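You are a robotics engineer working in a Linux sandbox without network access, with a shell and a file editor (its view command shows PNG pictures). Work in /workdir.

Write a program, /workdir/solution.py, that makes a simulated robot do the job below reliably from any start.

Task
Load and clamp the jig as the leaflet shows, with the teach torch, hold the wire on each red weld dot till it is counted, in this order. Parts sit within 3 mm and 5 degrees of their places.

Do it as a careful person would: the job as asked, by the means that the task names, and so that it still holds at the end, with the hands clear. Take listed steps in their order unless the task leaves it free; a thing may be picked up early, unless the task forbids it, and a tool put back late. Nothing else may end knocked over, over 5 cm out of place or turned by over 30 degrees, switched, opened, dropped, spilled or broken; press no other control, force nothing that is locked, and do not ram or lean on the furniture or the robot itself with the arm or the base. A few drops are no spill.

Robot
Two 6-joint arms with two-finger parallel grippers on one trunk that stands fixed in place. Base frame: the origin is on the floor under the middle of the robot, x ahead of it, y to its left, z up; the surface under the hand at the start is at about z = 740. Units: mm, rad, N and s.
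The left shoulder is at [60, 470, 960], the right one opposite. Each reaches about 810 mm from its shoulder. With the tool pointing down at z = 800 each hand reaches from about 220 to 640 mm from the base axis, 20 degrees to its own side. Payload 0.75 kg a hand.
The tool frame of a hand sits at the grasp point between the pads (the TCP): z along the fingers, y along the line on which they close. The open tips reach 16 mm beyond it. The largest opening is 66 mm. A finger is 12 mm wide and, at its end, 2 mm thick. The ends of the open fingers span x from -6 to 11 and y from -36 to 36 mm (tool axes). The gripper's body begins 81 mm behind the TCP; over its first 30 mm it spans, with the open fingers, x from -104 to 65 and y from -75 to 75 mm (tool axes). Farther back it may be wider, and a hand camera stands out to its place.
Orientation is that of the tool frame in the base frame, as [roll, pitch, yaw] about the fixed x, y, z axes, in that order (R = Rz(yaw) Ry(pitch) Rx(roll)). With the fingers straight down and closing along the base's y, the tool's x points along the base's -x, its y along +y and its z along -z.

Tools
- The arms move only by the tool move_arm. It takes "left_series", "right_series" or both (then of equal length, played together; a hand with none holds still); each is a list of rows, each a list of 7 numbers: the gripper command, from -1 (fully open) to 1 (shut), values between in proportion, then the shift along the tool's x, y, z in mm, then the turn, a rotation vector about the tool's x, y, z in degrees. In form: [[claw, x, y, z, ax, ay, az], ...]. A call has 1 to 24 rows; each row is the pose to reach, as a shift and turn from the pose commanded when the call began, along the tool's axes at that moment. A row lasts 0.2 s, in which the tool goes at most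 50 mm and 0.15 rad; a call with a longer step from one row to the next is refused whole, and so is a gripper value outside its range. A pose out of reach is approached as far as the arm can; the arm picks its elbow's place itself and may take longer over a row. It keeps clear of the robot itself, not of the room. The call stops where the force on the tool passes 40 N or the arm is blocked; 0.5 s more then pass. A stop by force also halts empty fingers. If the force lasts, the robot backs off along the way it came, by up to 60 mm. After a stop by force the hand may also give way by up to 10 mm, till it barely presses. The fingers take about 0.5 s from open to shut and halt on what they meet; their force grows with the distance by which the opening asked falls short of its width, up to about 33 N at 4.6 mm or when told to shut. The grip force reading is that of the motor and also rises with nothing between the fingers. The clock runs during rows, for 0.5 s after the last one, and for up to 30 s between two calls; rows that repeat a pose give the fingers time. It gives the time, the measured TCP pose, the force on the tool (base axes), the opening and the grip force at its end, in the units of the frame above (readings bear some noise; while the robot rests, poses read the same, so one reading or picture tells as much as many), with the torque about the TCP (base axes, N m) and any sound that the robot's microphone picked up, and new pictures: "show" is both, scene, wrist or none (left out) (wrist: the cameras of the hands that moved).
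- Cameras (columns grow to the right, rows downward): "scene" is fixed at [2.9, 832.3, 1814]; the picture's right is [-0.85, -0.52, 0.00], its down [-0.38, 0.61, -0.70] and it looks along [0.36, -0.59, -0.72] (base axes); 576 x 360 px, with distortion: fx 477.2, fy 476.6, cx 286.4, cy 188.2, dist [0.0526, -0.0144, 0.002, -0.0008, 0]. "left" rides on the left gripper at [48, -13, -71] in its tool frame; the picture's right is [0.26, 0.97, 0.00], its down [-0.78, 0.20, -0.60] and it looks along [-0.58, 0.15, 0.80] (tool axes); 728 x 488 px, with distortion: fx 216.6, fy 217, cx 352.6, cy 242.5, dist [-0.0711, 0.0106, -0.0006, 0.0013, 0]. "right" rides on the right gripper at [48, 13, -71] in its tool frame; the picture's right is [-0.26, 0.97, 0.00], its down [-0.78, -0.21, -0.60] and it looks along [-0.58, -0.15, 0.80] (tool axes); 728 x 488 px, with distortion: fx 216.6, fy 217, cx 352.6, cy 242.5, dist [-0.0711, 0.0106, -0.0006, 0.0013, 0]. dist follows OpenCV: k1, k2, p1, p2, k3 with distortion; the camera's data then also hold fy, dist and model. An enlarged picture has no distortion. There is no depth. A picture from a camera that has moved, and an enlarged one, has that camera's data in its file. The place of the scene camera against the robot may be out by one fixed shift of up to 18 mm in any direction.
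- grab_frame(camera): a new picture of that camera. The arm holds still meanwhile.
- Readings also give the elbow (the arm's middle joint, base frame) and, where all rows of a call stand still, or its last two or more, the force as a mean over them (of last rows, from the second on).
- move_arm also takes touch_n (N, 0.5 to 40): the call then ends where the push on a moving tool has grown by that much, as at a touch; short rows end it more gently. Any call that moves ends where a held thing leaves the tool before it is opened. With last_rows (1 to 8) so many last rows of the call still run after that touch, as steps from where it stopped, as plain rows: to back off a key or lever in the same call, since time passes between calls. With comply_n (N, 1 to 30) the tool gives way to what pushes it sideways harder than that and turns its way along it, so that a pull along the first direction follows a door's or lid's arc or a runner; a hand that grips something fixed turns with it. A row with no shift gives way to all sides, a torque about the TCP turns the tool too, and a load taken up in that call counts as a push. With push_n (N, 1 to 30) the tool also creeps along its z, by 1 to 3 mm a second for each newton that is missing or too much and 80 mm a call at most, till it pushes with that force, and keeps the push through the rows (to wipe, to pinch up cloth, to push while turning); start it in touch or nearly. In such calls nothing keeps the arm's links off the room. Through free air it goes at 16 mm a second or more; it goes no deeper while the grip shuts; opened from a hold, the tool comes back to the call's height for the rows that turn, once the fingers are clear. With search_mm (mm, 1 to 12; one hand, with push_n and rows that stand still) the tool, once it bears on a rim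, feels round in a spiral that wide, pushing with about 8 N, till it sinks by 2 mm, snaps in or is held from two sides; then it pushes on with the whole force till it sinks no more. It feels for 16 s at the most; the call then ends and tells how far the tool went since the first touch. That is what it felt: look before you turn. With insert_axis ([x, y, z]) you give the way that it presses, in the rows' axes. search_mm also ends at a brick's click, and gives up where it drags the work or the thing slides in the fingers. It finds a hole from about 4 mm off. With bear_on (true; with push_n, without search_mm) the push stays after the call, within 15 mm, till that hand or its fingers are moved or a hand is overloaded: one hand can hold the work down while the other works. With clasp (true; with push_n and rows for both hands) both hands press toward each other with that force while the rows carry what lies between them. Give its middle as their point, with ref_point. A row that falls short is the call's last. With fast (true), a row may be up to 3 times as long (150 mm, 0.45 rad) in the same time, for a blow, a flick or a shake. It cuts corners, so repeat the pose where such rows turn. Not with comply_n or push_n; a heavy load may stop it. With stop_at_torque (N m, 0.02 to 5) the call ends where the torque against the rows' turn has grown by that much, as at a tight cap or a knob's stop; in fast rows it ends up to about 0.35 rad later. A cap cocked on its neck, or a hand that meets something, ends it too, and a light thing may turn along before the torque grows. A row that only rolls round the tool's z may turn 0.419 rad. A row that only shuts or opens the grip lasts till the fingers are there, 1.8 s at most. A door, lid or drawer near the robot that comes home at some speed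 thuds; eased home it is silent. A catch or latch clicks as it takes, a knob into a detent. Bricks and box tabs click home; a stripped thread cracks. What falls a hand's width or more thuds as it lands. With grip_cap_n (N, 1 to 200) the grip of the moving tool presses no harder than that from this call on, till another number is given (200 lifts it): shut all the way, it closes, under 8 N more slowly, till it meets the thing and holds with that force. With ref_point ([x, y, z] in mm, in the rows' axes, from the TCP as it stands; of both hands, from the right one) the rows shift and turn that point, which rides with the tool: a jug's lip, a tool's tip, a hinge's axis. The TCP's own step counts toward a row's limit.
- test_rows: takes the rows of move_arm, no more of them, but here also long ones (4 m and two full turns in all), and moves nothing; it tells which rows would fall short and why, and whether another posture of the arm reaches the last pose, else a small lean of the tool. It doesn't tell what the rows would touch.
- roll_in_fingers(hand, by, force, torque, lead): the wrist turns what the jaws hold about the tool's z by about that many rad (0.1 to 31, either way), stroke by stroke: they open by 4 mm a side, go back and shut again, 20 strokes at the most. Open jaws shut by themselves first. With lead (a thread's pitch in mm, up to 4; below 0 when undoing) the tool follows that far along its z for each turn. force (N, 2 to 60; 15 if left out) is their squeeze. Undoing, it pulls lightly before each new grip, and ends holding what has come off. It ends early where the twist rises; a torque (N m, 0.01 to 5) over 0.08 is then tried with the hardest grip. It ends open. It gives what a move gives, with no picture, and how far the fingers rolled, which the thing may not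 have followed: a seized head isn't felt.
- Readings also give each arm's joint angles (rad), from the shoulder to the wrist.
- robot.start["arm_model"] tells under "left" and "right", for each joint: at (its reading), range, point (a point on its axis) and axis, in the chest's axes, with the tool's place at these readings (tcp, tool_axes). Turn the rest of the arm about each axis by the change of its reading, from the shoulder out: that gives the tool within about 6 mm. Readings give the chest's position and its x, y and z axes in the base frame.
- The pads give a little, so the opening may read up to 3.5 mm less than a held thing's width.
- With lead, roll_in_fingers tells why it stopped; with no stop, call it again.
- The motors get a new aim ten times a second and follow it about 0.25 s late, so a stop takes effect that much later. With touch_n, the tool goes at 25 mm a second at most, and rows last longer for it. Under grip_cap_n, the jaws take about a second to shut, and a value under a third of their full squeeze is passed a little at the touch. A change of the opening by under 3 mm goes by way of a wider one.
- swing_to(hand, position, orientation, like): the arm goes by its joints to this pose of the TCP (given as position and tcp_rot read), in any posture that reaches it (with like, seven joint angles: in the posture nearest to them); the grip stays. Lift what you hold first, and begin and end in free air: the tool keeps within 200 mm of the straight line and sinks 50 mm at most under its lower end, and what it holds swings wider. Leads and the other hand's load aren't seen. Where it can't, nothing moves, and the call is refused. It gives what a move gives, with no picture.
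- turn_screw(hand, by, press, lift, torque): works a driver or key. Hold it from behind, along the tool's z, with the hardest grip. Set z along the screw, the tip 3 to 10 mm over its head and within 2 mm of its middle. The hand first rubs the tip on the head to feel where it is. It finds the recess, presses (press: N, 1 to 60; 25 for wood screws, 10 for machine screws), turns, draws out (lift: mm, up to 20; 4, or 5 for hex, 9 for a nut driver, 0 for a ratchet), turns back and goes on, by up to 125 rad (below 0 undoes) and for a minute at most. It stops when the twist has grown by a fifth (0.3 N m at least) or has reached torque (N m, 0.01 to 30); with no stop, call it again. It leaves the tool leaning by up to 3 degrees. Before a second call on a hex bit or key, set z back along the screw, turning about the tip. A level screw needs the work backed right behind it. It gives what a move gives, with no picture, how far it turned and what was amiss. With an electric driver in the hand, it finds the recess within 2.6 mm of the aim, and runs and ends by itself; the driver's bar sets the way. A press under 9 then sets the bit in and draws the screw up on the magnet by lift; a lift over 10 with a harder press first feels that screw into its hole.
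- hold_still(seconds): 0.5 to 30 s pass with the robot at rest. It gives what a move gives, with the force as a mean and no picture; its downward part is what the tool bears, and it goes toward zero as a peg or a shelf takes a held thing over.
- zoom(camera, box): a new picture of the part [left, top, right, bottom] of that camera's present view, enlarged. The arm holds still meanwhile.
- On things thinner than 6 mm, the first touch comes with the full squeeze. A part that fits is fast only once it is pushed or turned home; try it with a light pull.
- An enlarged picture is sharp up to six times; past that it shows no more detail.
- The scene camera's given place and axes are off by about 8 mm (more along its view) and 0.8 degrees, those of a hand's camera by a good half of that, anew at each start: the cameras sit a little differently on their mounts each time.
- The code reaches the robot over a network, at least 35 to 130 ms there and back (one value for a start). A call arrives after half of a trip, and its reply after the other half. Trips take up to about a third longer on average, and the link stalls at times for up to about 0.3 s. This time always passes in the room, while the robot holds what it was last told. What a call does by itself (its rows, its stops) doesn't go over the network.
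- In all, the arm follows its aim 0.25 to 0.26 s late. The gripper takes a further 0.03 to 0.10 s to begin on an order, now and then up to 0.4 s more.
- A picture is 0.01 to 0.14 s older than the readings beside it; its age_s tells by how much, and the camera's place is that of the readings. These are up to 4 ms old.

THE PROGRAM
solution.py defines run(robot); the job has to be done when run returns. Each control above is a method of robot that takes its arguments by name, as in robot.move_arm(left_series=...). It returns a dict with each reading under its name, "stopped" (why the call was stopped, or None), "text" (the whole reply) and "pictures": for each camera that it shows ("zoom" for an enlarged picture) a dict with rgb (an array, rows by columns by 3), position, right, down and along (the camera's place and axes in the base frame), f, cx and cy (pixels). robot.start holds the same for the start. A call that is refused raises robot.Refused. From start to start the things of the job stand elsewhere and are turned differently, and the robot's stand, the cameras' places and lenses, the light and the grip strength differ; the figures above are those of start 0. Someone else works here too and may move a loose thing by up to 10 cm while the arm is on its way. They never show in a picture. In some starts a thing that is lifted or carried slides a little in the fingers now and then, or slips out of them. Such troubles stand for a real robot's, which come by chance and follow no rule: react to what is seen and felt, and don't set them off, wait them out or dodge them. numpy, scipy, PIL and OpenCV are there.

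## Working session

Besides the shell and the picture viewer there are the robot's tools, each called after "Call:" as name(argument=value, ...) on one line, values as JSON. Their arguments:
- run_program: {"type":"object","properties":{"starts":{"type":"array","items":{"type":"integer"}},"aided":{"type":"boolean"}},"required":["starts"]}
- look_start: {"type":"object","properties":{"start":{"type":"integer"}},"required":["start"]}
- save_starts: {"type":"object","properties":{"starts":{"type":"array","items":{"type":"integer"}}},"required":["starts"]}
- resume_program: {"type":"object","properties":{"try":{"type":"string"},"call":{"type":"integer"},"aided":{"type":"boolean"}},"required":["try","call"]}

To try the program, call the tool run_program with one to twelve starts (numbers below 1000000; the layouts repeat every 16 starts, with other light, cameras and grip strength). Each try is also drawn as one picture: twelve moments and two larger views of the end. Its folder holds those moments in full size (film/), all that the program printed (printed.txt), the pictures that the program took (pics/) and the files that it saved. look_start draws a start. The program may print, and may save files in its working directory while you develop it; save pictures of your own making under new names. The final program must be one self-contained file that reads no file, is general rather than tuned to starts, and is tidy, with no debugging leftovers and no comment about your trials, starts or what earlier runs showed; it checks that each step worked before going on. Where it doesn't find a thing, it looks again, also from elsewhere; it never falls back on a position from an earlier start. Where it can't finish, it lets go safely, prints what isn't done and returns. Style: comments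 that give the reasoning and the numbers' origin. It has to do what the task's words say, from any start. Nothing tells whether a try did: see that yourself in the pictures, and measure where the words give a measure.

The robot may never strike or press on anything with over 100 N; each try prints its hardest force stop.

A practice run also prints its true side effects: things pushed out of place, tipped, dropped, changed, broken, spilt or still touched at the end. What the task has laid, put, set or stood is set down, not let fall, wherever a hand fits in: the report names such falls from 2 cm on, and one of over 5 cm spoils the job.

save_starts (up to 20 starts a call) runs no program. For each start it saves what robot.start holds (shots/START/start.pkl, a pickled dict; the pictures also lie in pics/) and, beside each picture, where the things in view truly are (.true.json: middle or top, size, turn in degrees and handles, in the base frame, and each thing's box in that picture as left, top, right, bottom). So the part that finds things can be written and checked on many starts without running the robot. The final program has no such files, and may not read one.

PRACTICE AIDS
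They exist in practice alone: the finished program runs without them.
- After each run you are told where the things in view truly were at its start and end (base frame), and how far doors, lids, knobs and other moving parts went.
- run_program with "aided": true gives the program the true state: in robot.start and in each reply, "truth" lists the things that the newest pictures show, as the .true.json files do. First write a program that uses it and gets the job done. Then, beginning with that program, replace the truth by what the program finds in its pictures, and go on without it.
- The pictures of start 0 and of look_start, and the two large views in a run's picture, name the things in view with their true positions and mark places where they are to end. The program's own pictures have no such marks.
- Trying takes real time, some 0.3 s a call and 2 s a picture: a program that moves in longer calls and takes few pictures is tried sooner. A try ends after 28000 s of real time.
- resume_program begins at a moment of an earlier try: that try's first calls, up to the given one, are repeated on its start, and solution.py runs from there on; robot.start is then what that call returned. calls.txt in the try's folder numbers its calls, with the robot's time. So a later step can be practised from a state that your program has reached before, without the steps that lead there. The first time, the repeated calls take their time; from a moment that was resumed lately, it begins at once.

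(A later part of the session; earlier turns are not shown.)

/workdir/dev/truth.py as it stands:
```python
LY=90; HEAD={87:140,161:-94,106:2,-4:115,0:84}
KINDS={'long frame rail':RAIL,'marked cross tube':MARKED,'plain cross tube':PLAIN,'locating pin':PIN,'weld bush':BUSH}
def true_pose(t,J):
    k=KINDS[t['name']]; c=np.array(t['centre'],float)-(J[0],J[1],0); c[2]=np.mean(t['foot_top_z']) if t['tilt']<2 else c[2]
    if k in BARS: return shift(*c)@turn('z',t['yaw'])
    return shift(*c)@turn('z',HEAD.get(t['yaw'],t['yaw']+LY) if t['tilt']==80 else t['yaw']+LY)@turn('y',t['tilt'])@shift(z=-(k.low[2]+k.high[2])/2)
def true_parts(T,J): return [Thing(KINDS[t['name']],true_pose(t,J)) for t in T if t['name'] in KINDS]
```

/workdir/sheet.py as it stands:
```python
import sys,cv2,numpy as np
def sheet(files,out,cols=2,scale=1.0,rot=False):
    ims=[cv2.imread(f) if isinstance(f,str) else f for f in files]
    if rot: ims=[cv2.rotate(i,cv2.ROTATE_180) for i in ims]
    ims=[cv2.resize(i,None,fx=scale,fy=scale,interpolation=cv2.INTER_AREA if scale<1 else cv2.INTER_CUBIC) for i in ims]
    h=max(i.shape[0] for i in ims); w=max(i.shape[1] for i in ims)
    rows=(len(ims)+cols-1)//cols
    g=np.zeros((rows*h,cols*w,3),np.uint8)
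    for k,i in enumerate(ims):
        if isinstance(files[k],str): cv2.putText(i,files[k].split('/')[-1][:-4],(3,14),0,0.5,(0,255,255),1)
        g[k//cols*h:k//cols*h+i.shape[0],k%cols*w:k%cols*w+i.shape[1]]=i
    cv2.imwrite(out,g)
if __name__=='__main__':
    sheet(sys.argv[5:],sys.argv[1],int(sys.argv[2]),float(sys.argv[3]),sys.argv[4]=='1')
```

```bash
cd /workdir; cat src/p7_cell*
```

```text
# ------------------------------------------------------------------ the robot at the bench

PARKED = {'left': np.array([-80.0, -15, 115, 0, 80, 0]), 'right': np.array([80.0, -15, 115, 0, 80, 0])}
FOREARM = box((-30, 30), (-35, 35), (-200, 100), spacing=25)  # in the frame of the forearm's roll
# The spots to look at, which cover the bench as far as the arms reach.
SPOTS = [(0, -330), (0, 330), (160, -160), (-150, -150), (0, 0), (150, 100),
         (0, -480), (-150, 200), (-140, 450), (0, 520), (-150, -420), (130, 400)]
SIDES = [(0, 0), (-0.6, 0.3), (0.2, -0.6), (0.2, 0.6)]  # to look from, in mm aside per mm of height


class Cell:
    """The two arms, and what is known of the things on the bench."""

    def __init__(self, robot):
        self.robot = robot
        self.arms = [Arm(robot, name) for name in SHOULDERS]
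        self.levers = [Thing(LEVER, lever_pose(quadrant, LEVER_OPEN)) for quadrant in QUADRANTS]
        self.torch = Thing(TORCH, TORCH_AT_REST)
        self.leaflet = Thing(LEAFLET, shift(245, 205, TABLE))  # give or take 60 mm, till it is seen
        self.parts, self.chance = [], np.random.default_rng(0)
        self.scene = View(robot.start['pictures']['scene'])

    def loose(self, *but):
        but += tuple(arm.held for arm in self.arms)
        return [solid for thing in [*self.levers, self.torch, self.leaflet, *self.parts] if thing not in but
                for solid in thing.solids]

    def obstacles(self, *but):
        return [*FIXED, *(arm.stand for arm in self.arms), *self.loose(*but)]

    def enlarge(self, camera, view, points):
        """A new picture, from where `view` was taken, that these points fill, or with 0.25 mm a pixel."""
        pixels = view.project(points)
        finest = 0.25 * view.focal[0] / carry(inverse(view.pose), points)[:, 2].mean()
        scale = np.clip(max(finest, *np.ptp(pixels, axis=0) / view.size), 1 / 6, 0.9)
        half = view.size * scale / 2
        middle = np.clip((pixels.min(0) + pixels.max(0)) / 2, half, view.size - half)
        reply = self.robot.zoom(camera=camera, box=np.r_[middle - half, middle + half].astype(int).tolist())
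        close = View(reply['pictures']['zoom'])
        close.pose, close.hand = view.pose, view.hand
        return close

    def find_jig(self):
        """Draw the arms out of the scene camera's way, and put everything into the jig's frame."""
        for arm in self.arms:
            arm.take_command()
        for inward in (1, 0, 0.5):
            for arm in self.arms:
                waist, *folded = PARKED[arm.name]
                arm.follow(subdivide([arm.q, np.r_[arm.q[0], folded], np.r_[inward * waist, folded]]))
            self.scene = View(self.robot.grab_frame(camera='scene')['pictures']['scene'])
            given = self.scene.pose
            for jig in jig_guesses(self.scene):
                self.scene.pose = inverse(jig) @ given
                close = self.enlarge('scene', self.scene, box((-170, 170), (-260, 200), (TABLE, 800)).points)
                if locate_camera(close, self.loose(), sigmas(10, 10, 12, 0.8, 0.8, 0.8)):
                    # The jig stands square to the robot. At this distance the camera's given place
                    # is far better than its given axes, so the place alone ties the two frames.
                    self.scene.pose = close.pose
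                    for arm in self.arms:
                        arm.shoulder = shift(*(close.pose - given)[:2, 3]) @ arm.shoulder
                    self.leaflet.put(measure(self.scene, LEAFLET, self.leaflet.pose, [], self.leaflet.pose,
                                             sigmas(20, 30, 2, 0.3, 0.5, 4)).pose)
                    return
        raise Trouble('the scene camera does not show the jig')

    def route(self, arm, goal):
        """The lowest way over the bench that leaves 18 mm of room, else the roomiest."""
        obstacles, body = self.obstacles(), arm.solids

        def room(path):
            path = np.array(path)
            return min(clearance(moved(body, pose) + [FOREARM.moved(arm.shoulder @ forearm)], obstacles)
                       for pose, forearm in zip(arm.pose_at(path), link_poses(path)[3]))

        def climb(q, height):
            pose = arm.pose_at(q)
            rise = max(0, height - min(solid.low[2] for solid in moved(body, pose)))
            inward = unit(arm.shoulder[:2, 3] - pose[:2, 3])
            tops = [np.clip(arm.joints_for(shift(*way * rise, rise) @ pose), LOWEST, HIGHEST)
                    for way in (inward * 0.15, -pose[:2, 2], inward)]
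            return max(tops, key=lambda top: min(8, room(subdivide([q, top]))))

        routes = []
        for height in (825, 865, 900, 960, 1040, 1110):  # over pins, clamps, torch, leaflet and a rail on end
            tops = [climb(arm.q, height), climb(goal, height)]
            routes.append((room(subdivide(tops, 0.7)), -height, [*tops, goal]))
            if routes[-1][0] >= 18:
                break
        gap, _, corners = max(routes)
        if gap < 3:
            arm.unreached.append(arm.pose_at(goal))
            raise Trouble('there is no free way for the %s arm' % arm.name)
        return corners

    def travel(self, arm, goal):
        """Go to these joint angles. Only one arm is over the bench at a time."""
        if goal is not PARKED[arm.name]:
            self.park(*[other for other in self.arms if other is not arm])
        goal = np.clip(goal, LOWEST, HIGHEST)
        for tries in range(8):
            # Where shoulder and elbow turn against each other in a stretched arm, their friction
            # alone can read as 40 N and stop the call.
            corners = [arm.q] + self.route(arm, goal)
            if arm.follow(subdivide(in_hops(corners), 0.5) if tries else subdivide(corners)):
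                if abs(arm.q - goal).max() < 3:
                    return
                arm.take_command()  # friction explains no such miss
        arm.unreached.append(arm.pose_at(goal))
        raise Trouble('the %s arm does not get through: %s' % (arm.name, arm.reply['stopped']))

    def park(self, *arms):
        for arm in arms:
            if abs(arm.q - PARKED[arm.name]).max() > 6:
                self.travel(arm, PARKED[arm.name])

    def look(self, arm):
        arm.send([arm.aim], show='wrist')
        view = View(arm.reply['pictures'][arm.name])
        arm.calibrate(view, self.loose())
        return view

    def look_at(self, arm, spot, distance=300, side=(0, 0)):
        """Look at a spot from above, or from as far to one side (mm per mm of height) as the arm can."""
        azimuth, lean, roll = combinations(range(0, 360, 20), range(0, 61, 12), range(0, 360, 30))
        sights = shift(*spot) @ turn('z', azimuth) @ turn('y', 180 + lean) @ turn('z', roll) @ shift(z=-distance)
        # The middle of the camera's free view, over the fingertips, is 20 degrees off the tool's z.
        tools = sights @ turn('y', 20) @ shift(*-arm.mount[:3, 3])
        joints = arm.joints_for(tools)
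        costs = strain(joints) + 6 * length(sights[:, :3, 2] + unit(np.r_[side, 1])) + length(joints - arm.q) / 200
        arm.opening = arm.opening if arm.held else 66
        for i in np.argsort(costs)[:np.isfinite(costs).sum()]:
            if clearance(moved(arm.solids, tools[i]), self.obstacles()) > 18:
                self.travel(arm, joints[i])
                break
        return self.look(arm)

    def first_look(self, arm):
        """Look at the jig from one side after another, till a picture has calibrated the arm."""
        for side in SIDES:
            view = self.look_at(arm, (0, 0, PLATE), 300, side)
            if arm.errors.any():
                return view
        raise Trouble('the %s hand camera does not show the jig' % arm.name)

    def nearest_arm(self, place):
        return min(self.arms, key=lambda arm: length(arm.shoulder[:2, 3] - place[:2]))

    def close_up(self, arm, view, kind, pose):
        return self.enlarge(arm.name, view, carry(pose, kind.corners + 15 * np.sign(kind.corners)))

    def missing(self, kind):
        return sum(slot[0] is kind for slot in SLOTS) > sum(part.kind is kind for part in self.parts)

    def spot_parts(self, arm, view, thorough):
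        """Add the missing parts that a picture suggests and an enlarged one bears out."""
        closes = []
        for group in ([RAIL], TUBES, [PIN], [BUSH]):
            find = bar_suspects if group[0] in BARS else peg_suspects
            # The end of a half-hidden bar can pass for a bush, so bushes give way to bars.
            doubted = [part for part in self.parts if part.kind is BUSH and not part.done and group[0] in BARS]
            for ends in find(view, group[0], self.loose(*doubted), thorough) if any(map(self.missing, group)) else []:
                kinds, beneath = list(filter(self.missing, group)), view.on_level([view.project(ends.mean(0))], TABLE + 8)
                known = [solid for part in self.parts if part not in doubted for solid in part.solids]
                if not kinds or any(solid.hides(beneath, view.eye).any() for solid in known):
                    continue
                around = np.concatenate([circle(8) * 36 + end for end in ends])
                if not any(close.frames(around).all() for close in closes):
                    closes.append(self.enlarge(arm.name, view, around))
                close = next((close for close in closes if close.frames(around).all()), closes[-1])
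                others = self.obstacles(*doubted)
                found = identify(close, kinds, ends, others, thorough)
                if not found or self.missing(RAIL) and could_be_rail(close, found, others):
                    continue
                if clearance(found.bulk, others) > -5:
                    self.parts = [found] + [part for part in self.parts
                                            if part not in doubted or clearance(part.solids, found.solids) > -3]

    def survey(self, kinds, looks, near=None):
        """Look over the bench, first near a given place, till no part of these kinds is missing."""
        spots = SPOTS if near is None else sorted([near[:2], *SPOTS], key=lambda spot: length(near[:2] - spot))
        for (i, spot), (j, side) in sorted(itertools.product(enumerate(spots), enumerate(SIDES)),
                                           key=lambda way: way[0][0] + way[1][0] * (6 if near is None else 1.5))[:looks]:
            if any(map(self.missing, kinds)):
                # The fingers hide half of a picture, so no second look is taken from just the same place.
                spot = spot + self.chance.uniform(-60, 60, 2) * (j > 0)
                arm = self.nearest_arm(spot)
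                self.spot_parts(arm, self.look_at(arm, (*spot, PLATE), 230 if j else 300, side), j or near is not None)
```

```bash
cd /workdir; cat src/p8_load*
```

```text
# ------------------------------------------------------------------ loading the jig

# How far over its seat a part's lowest point is level with what it has to get into.
ENTRY = {RAIL: 14, MARKED: 25, PLAIN: 25, PIN: 37, BUSH: 24}


def on_end(part):
    return part.kind in BARS and abs(part.pose[2, 0]) > 0.9


def examine(cell, arm, part, in_slot=False):
    """Measure a part from close by, or forget it if it is not about where it was."""
    view, kind, before = cell.look(arm), part.kind, part.pose
    close = cell.close_up(arm, view, kind, before)
    yaws = (0, -8, 8) if kind in PEGS and before[2, 2] < 0.9 else [0]
    others = cell.obstacles(part)
    fit = best_fit(close, kind, shift(*part.place) @ turn('z', yaws) @ shift(*-part.place) @ before, others)
    seen_kind, seen = told_apart(close, [kind], fit.pose, others)
    if not np.allclose(seen, fit.pose):
        fit = best_fit(close, kind, [seen], others)
    there = fit.share > SURE - 0.05
    if kind in PEGS:
        seen = settled(close, kind, fit.pose, before if in_slot else rested(kind, fit.pose))
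        # A weak match will do where it bears out what is expected; an empty hole gets under 0.25.
        there |= fit.share > 0.3 and distance_between(kind, seen, before) < 3
    elif not in_slot:
        seen = settled(close, kind, fit.pose, rested(kind, fit.pose))
        there = fit.share > 0.35  # on end, its sides mirror the bench
        if crosswise_share(fit) < SURE and not on_end(part):
            # It may have slid along itself. But if a search has already led back to this place,
            # it is the view that fails to show its ends, and that tells only its place sideways.
            there &= part.troubles > 0
            seen = measure(close, kind, before, others, before, sigmas(0.2, 2, 1, 0.2, 0.2, 0.4)).pose
    there &= seen_kind is kind
    cell.parts = [other for other in cell.parts if (
        there if other is part else other.done or not is_gone(view, other, cell.obstacles(other)))]
    if there:
        part.put(min(seen @ kind.spins, key=lambda pose: abs(pose - before).sum()))
    cell.spot_parts(arm, view, not there)
    if not there:
        raise Trouble('the %s is not where it was' % kind.name)


def find_again(cell, part, slots):
    """Forget a part and search for it, last of all in the slot that it was bound for."""
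    kind, arm = part.kind, cell.nearest_arm(part.place)
    part.troubles += 1
    if on_end(part) and part in cell.parts and part.troubles < 3:
        return  # a search would knock a bar on end over; the next try tells if it still stands
    cell.parts = [other for other in cell.parts if other is not part]
    for looks in (8, 24):
        cell.survey([kind], looks, part.place)
        # A peg that has dropped into its hole does not stand out from the frame by its colour.
        if kind in PEGS and slots and cell.missing(kind):
            close = cell.close_up(arm, cell.look_at(arm, slots[0][:3, 3], 200), kind, slots[0])
            cell.parts += filter(None, [identify(close, [kind], carry(slots[0], [(0, 0, 11)]), cell.obstacles(), False)])
    for other in cell.parts:
        if other.kind is kind and length(other.place - part.place) < 4:
            other.troubles = part.troubles


def fit_held(view, kind, pose, pads, others):
    """A held thing can slide along the pads and swing between them; a peg can also twist.

    But mostly it stays, and a loose fit is easily misled: so each looser one has to be clearly better.
    """
    def fit_near(pose, rough):
        return measure(view, kind, pose, others, pads, sigmas(2.5, 0.5, 3, 2, 2.5, 1), rough)

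    fit, loose = measure(view, kind, pose, others, pads, sigmas(*[0.3] * 6)), fit_near(pose, False)
    if loose.share > fit.share + (0.07 if kind in PEGS else 0.02):
        fit = loose
    if fit.share < 0.65:
        swing, other = combinations(range(-90, 91, 9), range(-2, 3))
        slips = turn('y', swing) @ (turn('z', 12 * other) if kind in PEGS else shift(x=9 * other))
        ranked = sorted((fit_near(pose, True) for pose in pads @ slips @ inverse(pads) @ pose),
                        key=lambda rough: -rough.evidence)
        slipped = max((fit_near(rough.pose, False) for rough in ranked[:3]), key=lambda fine: fine.evidence)
        if slipped.share > fit.share + 0.1:
            fit = slipped
    return fit


def check_grip(cell, arm):
    kind, view = arm.held.kind, cell.look(arm)
    fit = fit_held(cell.close_up(arm, view, kind, arm.load_pose), kind, arm.load_pose,
                   arm.pose @ shift(*FINGER_TIPS), cell.obstacles())
    if fit.share > 0.45:
        arm.grip = inverse(fit.pose) @ arm.pose
    arm.held.put(arm.load_pose)


def roomy_opening(pose, width, obstacles):
    """The opening that leaves the fingers as much room inside as outside, up to 9 mm a side."""
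    return max(width + np.arange(5, 19), key=lambda opening: min(
        (opening - width) / 2, clearance(moved(finger_pair(FINGER, opening), pose), obstacles) + 1))


def grasp(arm, pose, width, obstacles, squeeze=FULL_SQUEEZE):
    """Come down round a thing from above, and shut the fingers on it."""
    arm.open(roomy_opening(pose, width, obstacles))
    arm.reach(shift(z=25) @ pose, (1.5, 5))
    arm.reach(pose, (1, 1.8))
    arm.open(0, squeeze)
    # The pads give by up to 3.5 mm, and a thing held askew is wider.
    if not 0.7 * width < arm.gap < 1.35 * width:
        raise Trouble('the fingers shut to %.0f mm instead of %.0f' % (arm.gap, width))


def rise(arm, height):
    """Straight up; the shoulder's friction swallows some of a first try."""
    top = shift(z=height) @ arm.pose
    for _ in range(3):
        arm.slide(top)
        if arm.miss(top)[1] > -5:
            return


def hover(cell, arm, tool):
    """Go over a grasp, as low as the wide open hand is free."""
    above = next(pose for pose in shift(z=range(45, 400, 10)) @ tool if hand_gap(pose, 66, cell.obstacles()) > 8)
    arm.opening = 66
    cell.travel(arm, arm.joints_for(above))


def approach(cell, arm, part, tool):
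    """Look at a part from over a grasp. Gives how it has moved, or None if that calls for a new plan."""
    planned = part.pose
    hover(cell, arm, tool)
    examine(cell, arm, part)
    return part.pose @ inverse(planned) if distance_between(part.kind, part.pose, planned) < 7 else None


def pick(cell, move):
    """Take a part up, unless the place where it is now seen calls for a new plan."""
    arm, part = move.arm, move.part
    change = approach(cell, arm, part, move.source @ move.grip)
    if change is None:
        return False
    tool, obstacles = change @ move.source @ move.grip, cell.obstacles(part)
    drag = min(ways_out(part, obstacles), key=lambda drag: length(drag[:3, 3]) / 10
               + min(50, crowding(drag @ tool, move.width, obstacles)) + min(100, reach_cost(arm, drag @ tool[None])))
    if not within_range(arm.joints_for(np.array([tool, drag @ tool]))).all():
        return False
    grasp(arm, tool, move.width, obstacles)
    arm.take(part, change @ move.source)
    if drag[:2, 3].any():
        arm.reach(shift(z=1) @ drag @ tool, (3, 5))
    rise(arm, 45)
    return True


def draw_out(cell, part):
    """Stroke a part that no hand can get round toward where there is more room, and find it again."""
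    arm, first, last = plan_drag(cell.arms, part, cell.obstacles(part))
    change = approach(cell, arm, part, first)
    if change is not None:
        arm.open(0)
        arm.reach(shift(z=10) @ change @ first, (1, 2))
        arm.slide(change @ first, 4, free=False)
        arm.follow(arm.line(change @ first, change @ last, 2.5), free=False)
        rise(arm, 50)
        find_again(cell, part, [])


def enter(arm, move, side):
    """Bring a part's lowest points a centimetre into its slot."""
    kind = move.part.kind
    ends = [kind.low * (x, 0, 1) for x in ((-1, 1) if kind in BARS else [0])]
    ends, level = carry(inverse(arm.grip), ends), shift(z=ENTRY[kind] - 3 * (kind in PEGS)) @ move.target
    if kind in (MARKED, PLAIN):
        # A tube has 1 mm of play between the rails, less than the arm can aim. So one end goes in
        # first, well short of its rail, and is pushed against it; then the other end fits.
        edge = shift(side * kind.high[0], move.target[1, 3], FRAME)
        above, *steps = [edge @ shift(side * x, 0, z) @ turn('y', side * pitch) @ inverse(edge) @ level
                         for x, z, pitch in ((-4, 4, 7), (-4, -6, 7), (3, -6, 7), (3, -11, 0))]
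    else:
        above, *steps = shift(z=[4, -10]) @ level
    arm.reach(above @ arm.grip, (0.8, 2.2), ends)
    for step in steps:
        arm.slide(step @ arm.grip, 2.5, free=False)


def put(cell, move, side):
    """Set the held part down and let go. False, with it still in hand, if it does not get there."""
    arm, part, kind = move.arm, move.part, move.part.kind
    entry = ENTRY[kind] * move.in_jig
    cell.travel(arm, arm.joints_for(shift(z=entry + 30) @ move.target @ arm.grip))
    for _ in range(3):
        arm.slide(shift(z=entry + 15) @ move.target @ arm.grip)
        believed = arm.load_pose
        check_grip(cell, arm)
        tool = move.target @ arm.grip
        if np.isinf(reach_cost(arm, tool[None])) or hand_gap(shift(z=3) @ tool, move.width + 3, cell.obstacles()) < -1:
            return False
        if distance_between(kind, believed, arm.load_pose) < 5:
            break
    if move.in_jig:
        enter(arm, move, side)
        check_grip(cell, arm)
        height = part.place[2] - move.target[2, 3]
        if height > entry - 5 - 3 * (kind in PEGS) or distance_between(kind, part.pose, shift(z=height) @ move.target) > 4:
            rise(arm, entry + 15 - height)
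            return False
    else:
        arm.reach(shift(z=6) @ tool, (3, 2))
    tool = move.target @ arm.grip
    arm.slide(shift(z=-2.5) @ tool, 4, free=False)
    arm.let_go()
    arm.open(roomy_opening(tool, move.width, cell.obstacles(part)))
    part.put(shift(z=-3 * (move.in_jig and kind in PEGS)) @ move.target)
    rise(arm, 45)
    return True


def advance(cell, move, slots):
    """Make a carry toward the first of these slots, or to a free spot if there are none."""
    part = move.part
    if not (move.arm.held or pick(cell, move)):
        return
    for tries, side in enumerate((1, -1, 1, -1, 1)):
        if put(cell, move, side):
            if move.in_jig:
                examine(cell, move.arm, part, in_slot=True)
            return
        # After three tries a new grip is the better hope, so the part goes back on the bench.
        move = plan_move(cell.arms, part, slots if tries < 2 else [], cell.obstacles())
        if not move:
            break
    raise Trouble('the %s cannot be set down' % part.kind.name)


def sits(part, slot):
    """The task allows 3 mm. An end that has not dropped home is 5 mm up or more, on a stop's slope."""
    return length(part.place - slot[:3, 3]) < 2.8 and distance_between(part.kind, part.pose, slot) < 4


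def in_the_way(part):
    """Whether a part is where the frame is to lie, or the fingers that lay it."""
    return clearance(part.solids, [box((-70, 70), (-130, 130), (PLATE, 850), spacing=10)]) < 14


def recover(cell):
    """After a trouble: set down what is still held, open the hand and lift it clear."""
    for arm in cell.arms:
        if arm.held:
            lowered = next(shift(z=-z) for z in range(0, 400, 2) if clearance(
                moved(arm.held.kind.solids, shift(z=-z) @ arm.load_pose)
                + moved(hand_solids(arm.gap), shift(z=-z) @ arm.pose), cell.obstacles()) < 1)
            arm.slide(lowered @ arm.pose, 4, free=False)
            arm.let_go()
        if hand_gap(arm.pose, arm.gap, cell.obstacles()) < 10:
            arm.open(max(arm.opening, arm.gap + 8 * (arm.opening == 0)))
            rise(arm, 50)


def next_move(cell, kind, slots):
    """The part to move next, its move if there is one, and the slots that it is bound for."""
    loose = sorted((part for part in cell.parts if not part.done), key=lambda part: length(part.place - slots[0][:3, 3]))
    wishes = [(part, []) for part in loose if part.kind is not kind and in_the_way(part)]
    wishes = wishes or [(part, slots) for part in loose if part.kind is kind]
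    first = wishes[0][0]
    if clearance(first.solids, moved(kind.solids, slots[0])) < 10:
        wishes = wishes[:1]
    wishes += [(part, []) for part in loose if part is not first and clearance(part.solids, first.solids, 30) < 30]
    for part, places in wishes:
        move = plan_move(cell.arms, part, places, cell.obstacles(part))
        if move:
            return part, move, places
    return first, None, []


def fill(cell, kind, slots):
    """Get a part of this kind into the first slot. Each round does one carry, as the pictures call for."""
    trouble = 'it does not come to sit right'
    for _ in range(24):
        if all(part.done for part in cell.parts if part.kind is kind):
            cell.survey([kind], len(SPOTS) * len(SIDES))
        spare = [part for part in cell.parts if part.kind is kind and not part.done]
        if not spare:
            raise Trouble('no picture shows the next %s' % kind.name)
        for part in spare:
            if sits(part, slots[0]):
                part.done = True
                part.put(slots[0])
                return
        part, move, places = next_move(cell, kind, slots)
        try:
            if move:
                advance(cell, move, places)
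            else:
                draw_out(cell, part)
        except Trouble as error:
            trouble = error
            print('Trying again: %s.' % error)
            recover(cell)
            find_again(cell, part, places)
    raise Trouble('a %s is not loaded: %s' % (kind.name, trouble))


def load_jig(cell):
    for arm in cell.arms:
        cell.spot_parts(arm, cell.first_look(arm), False)
    cell.survey(BARS + PEGS, 24)
    for k, (kind, slot) in enumerate(SLOTS):
        # The near rail's slot is a good place for the far rail to change hands.
        fill(cell, kind, [slot] + [pose for other, pose in SLOTS[k + 1:] if other is kind is RAIL])
```

```bash
cd /workdir; cat src/p3_vision*; sed -n 90,125p src/p2_models*; cat dev/lib.py; cat dev/ed.py
```

```text
# ------------------------------------------------------------------ pictures

def sample(image, pixels):
    x, y = np.moveaxis(np.array(pixels, np.float32, ndmin=3), 2, 0)
    values = cv2.remap(image, x, y, cv2.INTER_LINEAR, borderMode=cv2.BORDER_REPLICATE)
    return values.reshape(pixels.shape[:-1] + image.shape[2:])


class View:
    """A picture, its camera's pose, and the solids of the hand that stand in its way."""

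    def __init__(self, picture):
        self.rgb = np.asarray(picture['rgb'], np.float32)
        self.size = np.array(self.rgb.shape[1::-1])
        self.focal = np.array([picture['f'], picture.get('fy', picture['f'])])
        self.middle = np.array([picture['cx'], picture['cy']]) - 0.5  # given from the pixel's corner
        self.dist = np.array(picture.get('dist', np.zeros(5)), float)
        self.pose = shift(*picture['position'])
        axes = np.array([picture['right'], picture['down'], picture['along']]).T
        self.pose[:3, :3] = Rotation.from_matrix(axes).as_matrix()
        self.hand, self.gradients = [], {}

    @property
    def eye(self):
        return self.pose[:3, 3]

    def project(self, points):
        seen = carry(inverse(self.pose), points)
        x, y = (np.clip(seen[..., k] / np.maximum(seen[..., 2], 1e-3), -9, 9) for k in (0, 1))
        k1, k2, p1, p2, k3 = self.dist
        r2 = x * x + y * y
        gain = 1 + r2 * (k1 + r2 * (k2 + r2 * k3))
        bent = np.stack([x * gain + 2 * p1 * x * y + p2 * (r2 + 2 * x * x),
                         y * gain + 2 * p2 * x * y + p1 * (r2 + 2 * y * y)], -1)
        return bent * self.focal + self.middle

    def rays(self, pixels):
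        flat = ((np.array(pixels, float) - self.middle) / self.focal).reshape(-1, 1, 2)
        flat = cv2.undistortPointsIter(flat, np.eye(3), self.dist, None, None, (3, 40, 1e-7))
        return unit(np.c_[flat[:, 0], np.ones(len(flat))]) @ self.pose[:3, :3].T

    def on_level(self, pixels, z):
        rays = self.rays(pixels)
        return self.eye + rays * ((z - self.eye[2]) / np.minimum(rays[:, 2], -1e-3))[:, None]

    def frames(self, points):
        pixels = self.project(points)
        return ((pixels > 3) & (pixels < self.size - 4)).all(-1)

    def shows(self, points, solids):
        shown, solids = self.frames(points), self.hand + solids
        lows, highs = bounds(solids)
        # Only a sight line through the sphere about a solid needs a closer look.
        offsets, radii = (lows + highs) / 2 - self.eye, length(highs - lows) / 2
        near = (offsets @ unit(points - self.eye).T) ** 2 > (length(offsets) ** 2 - radii ** 2)[:, None]
        for i in np.flatnonzero(near.any(1)):
            doubtful = shown & near[i]
            shown[doubtful] = ~solids[i].hides(points[doubtful], self.eye)
        return shown

    def contour(self, outline, solids):
        """The samples that this camera sees as a silhouette or as a ring, about 2 px apart."""
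        sight = unit(self.eye - outline[:, 0])
        one, other = (outline[:, 2] * sight).sum(1), (outline[:, 3] * sight).sum(1)
        lit = (outline[:, 4] != PALE).any(1) | (outline[:, 2, 2] > 0.6)  # metal is pale only from above
        outline = outline[(one * other < 0) | ((one == other) & (one > 0.15) & lit)]
        outline = outline[self.shows(outline[:, 0], solids)]
        cells = (self.project(outline[:, 0]) / 2).astype(int)
        return outline[np.unique(cells, axis=0, return_index=True)[1]]

    def linearise(self, contour, about):
        """Pixels, outward normals, and how the pixels move with a step of the frame `about`."""
        points = contour[:, 0]
        pixels = self.project(points)
        slope = np.stack([self.project(points + e * 0.01) - pixels for e in np.eye(3)], -1) * 100
        normals = unit(np.einsum('nij,nj->ni', slope, contour[:, 1]))[:, ::-1] * (1, -1)
        outward = np.einsum('nij,nj->ni', slope, contour[:, 2] + contour[:, 3])
        flat = (contour[:, 2] == contour[:, 3]).all(1)
        outward[flat] = np.einsum('nij,nj->ni', slope, np.cross(contour[:, 1], contour[:, 2]))[flat]
        normals *= np.sign((normals * outward).sum(1))[:, None]
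        axes, arms = about[:3, :3].T, points - about[:3, 3]
        motion = [arms * 0 + a for a in axes] + [np.radians(np.cross(a, arms)) for a in axes]
        return pixels, normals, slope @ np.stack(motion, -1)

    def support(self, pixels, normals, tones, blur):
        """From -1 to 1: whether edges run as these normals say. Grain and clutter give 0 on average."""
        if blur not in self.gradients:
            smooth = cv2.GaussianBlur(self.rgb, (0, 0), blur) * 1.25 * np.hypot(blur, 1)  # a step's height
            self.gradients[blur] = [cv2.Sobel(smooth.astype(np.float32), -1, k, 1 - k, ksize=1) for k in (1, 0)]
        right, down = (sample(gradient, pixels) for gradient in self.gradients[blur])
        (x, y), tones = np.float32(normals.T[..., None]), np.float32(tones)
        across = np.maximum(edge_strength(-right * x - down * y, tones), 0) ** 2
        along = edge_strength(right * y - down * x, tones) ** 2
        return (across - along) / (across + along + 14 ** 2)


def edge_strength(fall, tones):
    """How strongly a fall of colour, from inside to outside, speaks for an edge of these tones."""
    change = 1.2 * np.einsum('...i,...i', fall, fall) - 0.3 * fall.sum(-1) ** 2  # glints have no hue
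    return np.where(tones.any(-1), np.einsum('...i,...i', fall, tones), np.sqrt(abs(change)))


class Match:
    """A fitted step, what the picture says of it, and how well the picture's edges support it."""

    def __init__(self, step=np.zeros(6), contour=np.zeros((0, 5, 3)), support=(), information=np.zeros((6, 6))):
        self.step, self.contour, self.support, self.information = step, contour, support, information
        weights = sample_weights(contour)
        self.share = weights @ support / (weights.sum() + 1)
        # Even a wrong outline can be pushed about till a third of it is supported.
        self.evidence = np.sum(support - 0.4 * weights) if len(contour) else -np.inf


def sample_weights(contour):
    """Bare metal often mirrors its background so well that its edge does not show."""
    return np.where(contour[:, 4].any(1), 1, 0.4)


def search(view, contour, about, spread, trials):
    """The step of `about` that lays a contour best on edges: a grid over 3 sigma of `spread`."""
    stride = 1 + len(contour) // 110
    pixels, normals, motion = view.linearise(contour[::stride], about)
    root = np.linalg.cholesky(spread)
    _, sizes, ways = np.linalg.svd((motion @ root).reshape(-1, 6) / np.sqrt(len(pixels)), full_matrices=False)
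    pitch = 1.25
    while np.prod(2 * np.round(3 * sizes / pitch) + 1) > trials:
        pitch *= 1.25
    counts = np.round(3 * sizes / pitch).astype(int)
    grid = combinations(*[np.arange(-n, n + 1) * 3 / max(n, 1) for n in counts]).T
    steps = grid @ ways @ root.T
    places = pixels + (steps @ motion.reshape(-1, 6).T).reshape(len(steps), -1, 2)
    scores = view.support(places, normals, contour[::stride, 4], 0.6 * pitch).mean(1) - 0.004 * (grid ** 2).sum(1)
    return steps[scores.argmax()], pitch


def match(view, outline, own, others, about, spread, rough=False):
    """Fit an outline to the picture by a step of the frame `about`, of covariance `spread`.

    The solids `own` move with the outline, `others` stay; both may hide parts of it.
    """
    def contour_at(step):
        T = about @ to_pose(step) @ inverse(about)
        seen = view.contour(carry_outline(T, outline), moved(own, T) + others)
        return carry_outline(inverse(T), seen)

    contour = contour_at(np.zeros(6))
    if len(contour) < 8:
        return Match()
    step, pitch = search(view, contour, about, spread, 600 if rough else 4000)
    prior = np.linalg.inv(spread)
    for k, reach in enumerate([2 + 1.5 * pitch, 2 + pitch, 3, 2.5, 2, 2, 2][:4 if rough else 7]):
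        if k in (0, 3) and not rough:
            contour = contour_at(step)
            if len(contour) < 8:
                return Match()
        frame = about @ to_pose(step)
        pixels, normals, motion = view.linearise(carry_outline(frame @ inverse(about), contour), frame)
        across = np.arange(-reach - 1, reach + 1.01, 0.25)
        colours = sample(view.rgb, pixels[:, None] + across[:, None] * normals[:, None])
        strength = np.maximum(edge_strength(colours[:, :-6] - colours[:, 6:], contour[:, 4:]), 0)
        peak = (strength[:, 1:-1] >= strength[:, :-2]) & (strength[:, 1:-1] > strength[:, 2:])
        strength, across = strength[:, 1:-1], across[4:-4]
        best = (strength * peak * np.exp(-(across / reach) ** 2)).argmax(1)
        top = (strength * peak)[np.arange(len(best)), best]
        crest = np.maximum(strength - 0.75 * top[:, None], 1e-9) * (abs(across - across[best, None]) < 1.1)
        miss = crest @ across / crest.sum(1)
        # Grain is about 4 grey levels; a clear edge is good to 0.6 px; far misses are other things.
        weight = top ** 2 / (top ** 2 + 12 ** 2) / (1 + (miss / (0.3 * reach)) ** 2) ** 2 / 0.6 ** 2
        slope = np.einsum('ni,nij->nj', normals, motion)
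        information = slope.T * weight @ slope
        change = np.linalg.solve(information + prior, slope.T * weight @ miss - prior @ step)
        step = to_step(to_pose(step) @ to_pose(change))
    # The models are true to 0.3 mm.
    slack = 0.3 * length(slope[:, :3])
    support = view.support(pixels + normals * np.clip(miss, -slack, slack)[:, None], normals, contour[:, 4], 0.75)
    return Match(step, contour, support, information)


def blobs(mask, least):
    _, _, stats, centres = cv2.connectedComponentsWithStats(mask.astype(np.uint8))
    return centres[1:][stats[1:, cv2.CC_STAT_AREA] >= least]


def brass_blobs(view):
    """Brass lacks blue far more than the bench's wood does, and has more green than the red grips."""
    red, green, blue = np.moveaxis(view.rgb, 2, 0)
    return blobs(((green - blue) / (green + blue + 20) > 0.27) & (green > 0.55 * red), 5)


def from_above(view, z, xs, ys):
    """The picture laid on the level z: rows run along x, columns along y."""
    points = combinations(xs, ys, [z]).T
    return sample(view.rgb, view.project(points).reshape(len(xs), len(ys), 2)), points


def jig_guesses(view):
    """Places in the robot's frame at which the picture shows the stops' pattern, best first."""
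    xs, ys = np.arange(100, 900, 2.0), np.arange(-700, 700, 2.0)
    _, green, blue = np.moveaxis(from_above(view, PLATE + 7, xs, ys)[0], 2, 0)
    pattern = np.zeros((101, 161), np.float32)
    for stop in STOPS:
        (i, j), (k, l) = np.round([stop.low[:2] / 2, stop.high[:2] / 2]).astype(int) + (50, 80)
        pattern[i:k + 1, j:l + 1] = 1
    score = cv2.matchTemplate((green - blue) / (green + blue + 20),
                              cv2.GaussianBlur(pattern, (0, 0), 1.5), cv2.TM_CCOEFF_NORMED)
    return [shift(xs[i + 50], ys[j + 80]) for i, j in peaks(score, 15, 0.15)[:3]]


def peaks(score, apart, least):
    """The cells of a map's local maxima, highest first."""
    highest = cv2.dilate(score, np.ones((2 * apart + 1,) * 2, np.uint8))
    cells = np.argwhere((score == highest) & (score > least))
    return cells[np.argsort(-score[tuple(cells.T)])]


def align_with_stops(view):
    """Correct a camera's pose that is up to 20 degrees and some centimetres off.

    Any two blobs, laid on two stops that are as far apart, give a turn; the best turns are refined.
    """
    def axes(rays):
        middle, across = unit(rays[0] + rays[1]), unit(rays[0] - rays[1])
        return np.stack([middle, across, np.cross(middle, across)], -1)

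    def misses(step, start):
        """From each stop to the nearest blob, levelling off at 6 mm since some stops are hidden."""
        sights = carry(inverse(start @ to_pose(step)), stops)
        gaps = seen[(sights @ seen.T).argmax(1)] * length(sights)[:, None] - sights
        return np.r_[(gaps / np.hypot(length(gaps), 6)[:, None]).ravel(), step[:3] / 50]

    pixels = brass_blobs(view)
    if len(pixels) < 8:
        return False
    seen = view.rays(pixels) @ view.pose[:3, :3]
    stops = carry(inverse(view.pose), [stop.points.mean(0) for stop in STOPS])
    pairs = np.argwhere(seen @ unit(stops).T > np.cos(np.radians(28)))
    if len(set(pairs[:, 0])) < 8:
        return False
    drawn = pairs[np.random.default_rng(0).integers(len(pairs), size=(2, 80000))]
    a, b = seen[drawn[..., 0]], unit(stops)[drawn[..., 1]]
    alike = np.argsort(abs(length(a[0] - a[1]) - length(b[0] - b[1])) + 0.2 * length(a[0] - a[1] - b[0] + b[1])
                       > 0.2 * length(b[0] - b[1]) - 0.01, kind='stable')[:3000]
    turns = axes(b[:, alike]) @ axes(a[:, alike]).transpose(0, 2, 1)
    scores = [np.maximum((unit(stops) @ turned @ seen.T).max(1), np.cos(np.radians(2))).sum() for turned in turns]
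    starts = [to_pose(np.r_[0, 0, 0, spin])
              for spin in Rotation.from_matrix(turns[np.argsort(scores)[-60::3]]).as_rotvec(degrees=True)]
    fit, start = min(((least_squares(misses, np.zeros(6), x_scale=[5] * 3 + [1] * 3, ftol=1e-4, args=[start]), start)
                      for start in starts), key=lambda pair: pair[0].cost)
    view.pose = view.pose @ start @ to_pose(fit.x)
    return len(stops) - 2 * fit.cost > 7  # about the number of stops that are hit


def sigmas(*values):
    return np.diag(np.square(values, dtype=float))


def locate_camera(view, others, spread):
    """Fit a camera to the jig. Gives the match, its step now being the camera's own, or None."""
    before = view.pose
    for rough in (False, True):
        view.pose = before
        # A grid search is sure up to about a degree; beyond that the blobs come first.
        if align_with_stops(view) if rough else spread.diagonal()[3:].max() < 1:
            for _ in range(4):  # a fit is held back toward where it began, so a long step calls for another
                fit = match(view, JIG_OUTLINE, FIXED, others, view.pose,
                            sigmas(3, 3, 3, 0.6, 0.6, 0.4) if rough else spread)
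                view.pose = view.pose @ inverse(to_pose(fit.step))
                if length(fit.step[:3]) < 2:
                    break
            if fit.share > 0.5 and len(fit.contour) > 70:
                fit.step = to_step(inverse(before) @ view.pose)
                return fit
    view.pose = before
    return None


def measure(view, kind, pose, others, about, spread, rough=False):
    """Fit a thing that is thought to be at a pose. The match's `pose` is where it is seen."""
    fit = match(view, carry_outline(pose, kind.outline), moved(kind.solids, pose), others, about, spread, rough)
    fit.pose, fit.contour = about @ to_pose(fit.step) @ inverse(about) @ pose, carry_outline(inverse(pose), fit.contour)
    return fit

# The parts' places in the leaflet's order, far ones first so that no hand reaches over a part.
SLOTS = [*[(RAIL, shift(x, 0, PLATE + 12.5) @ turn('z', 90)) for x in (57.5, -57.5)],
         *[(kind, shift(0, y, PLATE + 12.5)) for kind, y in ((MARKED, 117.5), (PLAIN, 0), (MARKED, -117.5))],
         *[(PIN, shift(0, y, FRAME)) for y in (117.5, 0, -117.5)],
         *[(BUSH, shift(x, y, FRAME)) for y in (82, -82) for x in (57.5, -57.5)]]
PEG_HOLES = np.array(RACK_HOLES + [slot[:3, 3] for kind, slot in SLOTS if kind in PEGS])

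# The leaflet is a board that leans back, behind the jig. Its frame lies at the middle of its foot.
LEAFLET = Kind('leaflet', [
    Solid([(x + thick, y, z) for x, z in ((0, 3), (146, 265)) for thick in (0, 2) for y in (-210, 210)], PALE, 12),
    Solid([(x, y, z) for x, z in ((5, 0), (150, 260), (195, 0)) for y in (-208, 208)], spacing=20)])

# A clamp's lever is one rigid L. Its frame lies at the pivot, x along the bar; when shut, z is up.
LEVER = Kind('clamp', [
    *moved([turned([(8.25, 27), (8.25, 65.4)], RED), box((-4, 4), (-6, 6), (0, 27))], turn('y', -7)),
    box((-6, 47), (-6, 6), (-5, 6)), turned([(6.5, -11), (6.5, -5), (4, 9)]).moved(shift(x=40.5))])
LEVER_OPEN = 100


def lever_pose(quadrant, angle):
    x, y = quadrant
    return shift(98 * x, 42 * y, 792) @ turn('z', 90 + 90 * x) @ turn('y', -angle)


# The torch's frame lies in its handle, x toward the cable. The wire's z points back up the nozzle.
TORCH_AT_REST = shift(40, -345, 858)
WIRE = shift(-153.5, 0, -99) @ turn('y', 30)
NOZZLE = Kind('nozzle', [turned([(1, 0), (1, 14)]), turned([(6.6, 13.5), (8.9, 30.5), (8.9, 59.5)], RED),
                         turned([(9.3, 59.5), (9.3, 66)], DARK)])
TORCH = Kind('torch', [
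    Solid([(15 + end * x, a * y, b * z) for x, y, z in ((60, 8, 9), (54, 14, 9), (54, 8, 15))
           for end in (-1, 1) for a, b in QUADRANTS], BLUE, 3),
    Solid([(x, y, z) for x in (-61, -46) for y, z, _ in circle(6) * 12.2], BRASS, 2),
    turned([(11.6, 75), (6.4, 103.5)], DARK).moved(turn('y', 90)),
    *moved(NOZZLE.solids, WIRE),
import glob,pickle,json,sys,time,os
for _f in sorted(glob.glob('/workdir/src/p*.py')): exec(compile(open(_f).read(),_f,'exec'))
np.set_printoptions(suppress=True,linewidth=200,precision=2)
sys.path.insert(0,'/workdir')
from sheet import sheet
def load(f):
    d=json.load(open(f[:-4]+'.json')); d['rgb']=cv2.imread(f)[...,::-1]; return View(d)
def draw(view,items,box=None,k=1):
    im=np.ascontiguousarray(view.rgb[...,::-1].astype(np.uint8))
    if box is None: box=(0,0,*view.size)
    im=cv2.resize(im[box[1]:box[3],box[0]:box[2]],None,fx=k,fy=k,interpolation=cv2.INTER_CUBIC)
    for pts,col in items:
        for u in (view.project(pts)-box[:2]+.5)*k:
            if 0<=u[0]<im.shape[1] and 0<=u[1]<im.shape[0]: im[int(u[1]),int(u[0])]=col
    return im
exec(open('/workdir/dev/truth.py').read())
def dumps(d):
    out=[]
    with open(f'/workdir/runs/{d}/dump.pkl','rb') as f:
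        while True:
            try: x=pickle.load(f)
            except Exception: break
            if x['view']:
                v=View.__new__(View); v.gradients={}; v.__dict__.update(x['view']); v.rgb=v.rgb.astype(np.float32); v.hand=moved(finger_pair(FINGER,x['gap'])+HAND_BODY[:1],x['tool']) if 'tool' in x else []; x['view']=v
            out.append(x)
    return out
KN={k.name:k for k in (RAIL,PLAIN,MARKED,PIN,BUSH,LEVER,TORCH,LEAFLET)}
def show(d,box=None,k=1):
    v=d['view']; th=[Thing(KN[n],p) for n,p in d['things']]; so=FIXED+sum([t.solids for t in th],[]); items=[]
    if d.get('kind'): t=Thing(KN[d['kind']],d['pose']); so=so+t.solids; items.append((v.contour(carry_outline(t.pose,t.kind.outline),so)[:,0],(255,0,255)))
    items.append((v.contour(JIG_OUTLINE,so)[:,0],(0,255,0)))
    for t in th: items.append((v.contour(carry_outline(t.pose,t.kind.outline),so)[:,0],(255,255,0)))
    im=draw(v,[i for i in items if len(i[0])],box,k); cv2.putText(im,'%d %s'%(d['n'],d['tag']),(3,im.shape[0]-5),0,.5,(0,255,255)); return im
def plotj(C,Q,f='/workdir/v/a.png',sc=(45,18,45,45,45,45),W=1300):
    im=np.full((780,W,3),255,np.uint8)
    for k in range(6):
        for A,col in((C,(200,0,0)),(Q,(0,0,200))):
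            y=65+130*k-(A[:,k]-np.median(Q[:,k]))*sc[k]
            pts=np.c_[np.arange(len(y))*(W-10)/len(y)+5,y].astype(np.int32); cv2.polylines(im,[pts],False,col,1)
            for p in pts: cv2.circle(im,tuple(map(int,p)),2,col,-1)
    cv2.imwrite(f,im)
def index(run):
    """light index of a dump: entries without pixels, with file offsets"""
    p=f'/workdir/runs/{run}/index.pkl'
    if os.path.exists(p): return pickle.load(open(p,'rb'))
    out=[]
    with open(f'/workdir/runs/{run}/dump.pkl','rb') as f:
        while True:
            o=f.tell()
            try: x=pickle.load(f)
            except Exception: break
            x['off']=o; x['run']=run; x['i']=len(out)
            if x['view']: x['view']={k:v for k,v in x['view'].items() if k!='rgb'}
            out.append(x)
    pickle.dump(out,open(p,'wb')); return out
def get(e,pixels=True):
    x=dict(e)
    if pixels:
        with open(f'/workdir/runs/{e["run"]}/dump.pkl','rb') as f: f.seek(e['off']); x['view']=pickle.load(f)['view']
    v=View.__new__(View); v.gradients={}; v.__dict__.update(x['view'])
    if pixels: v.rgb=v.rgb.astype(np.float32)
    v.hand=moved(finger_pair(FINGER,x['gap'])+HAND_BODY[:1],x['tool']) if 'tool' in x else []; x['view']=v; return x
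def at(run,n): return get(min(index(run),key=lambda e:abs(e['n']-n)))
def tr(run,a,b):
    with np.printoptions(precision=1):
        for nm,n,aim0,q0,aims,q,held,F,pose in pickle.load(open(f'/workdir/runs/{run}/joints.pkl','rb')):
            if a<=n<=b: print(' '.join(str((n,nm[0],'aim',str(aims[-1]),'q-aim',str(q-aims[-1]),'F',str(np.array(F).round()),'tip',str(carry(pose,FINGER_TIPS)))).replace("'",'').replace(',','').split())[1:-1])
def grid(ims,cols=2,w=600,h=None,f='/workdir/v/a.png'):
    h=h or w*488//728; ims=[cv2.resize(im,(w,h),interpolation=cv2.INTER_AREA) for im in ims]; ims+=[ims[0]*0]*(-len(ims)%cols)
    cv2.imwrite(f,np.vstack([np.hstack(ims[i:i+cols]) for i in range(0,len(ims),cols)]))
def raw(d): return np.ascontiguousarray(d['view'].rgb[...,::-1].astype(np.uint8))
def zoom_of(run,n,place):
    """the last zoom up to call n that is centred nearest to a place"""
    E=[e for e in index(run) if e['tag']=='zoom' and e['n']<=n and e['side']!='scene']; k=[e['n'] for e in index(run) if e['tag']!='zoom' and e['n']<=n][-1]
    return get(min([e for e in E if e['n']>k],key=lambda e:length(get(e,False)['view'].project(np.r_[place,765.][:3])-(364,244))))
def sub(f,a,b,n=1):
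    p='/workdir/src/'+f+'.py'*(f[-3:]!='.py') if '/' not in f else f; t=open(p).read(); assert t.count(a)>=1,('missing',f,a[:60]); assert n==0 or t.count(a)==n,('count',t.count(a),a[:60]); open(p,'w').write(t.replace(a,b))
def between(f,a,b,new):
    p='/workdir/src/'+f+'.py'*(f[-3:]!='.py') if '/' not in f else f; t=open(p).read(); i=t.index(a); j=t.index(b,i) if b else len(t); open(p,'w').write(t[:i]+new+t[j:])
```

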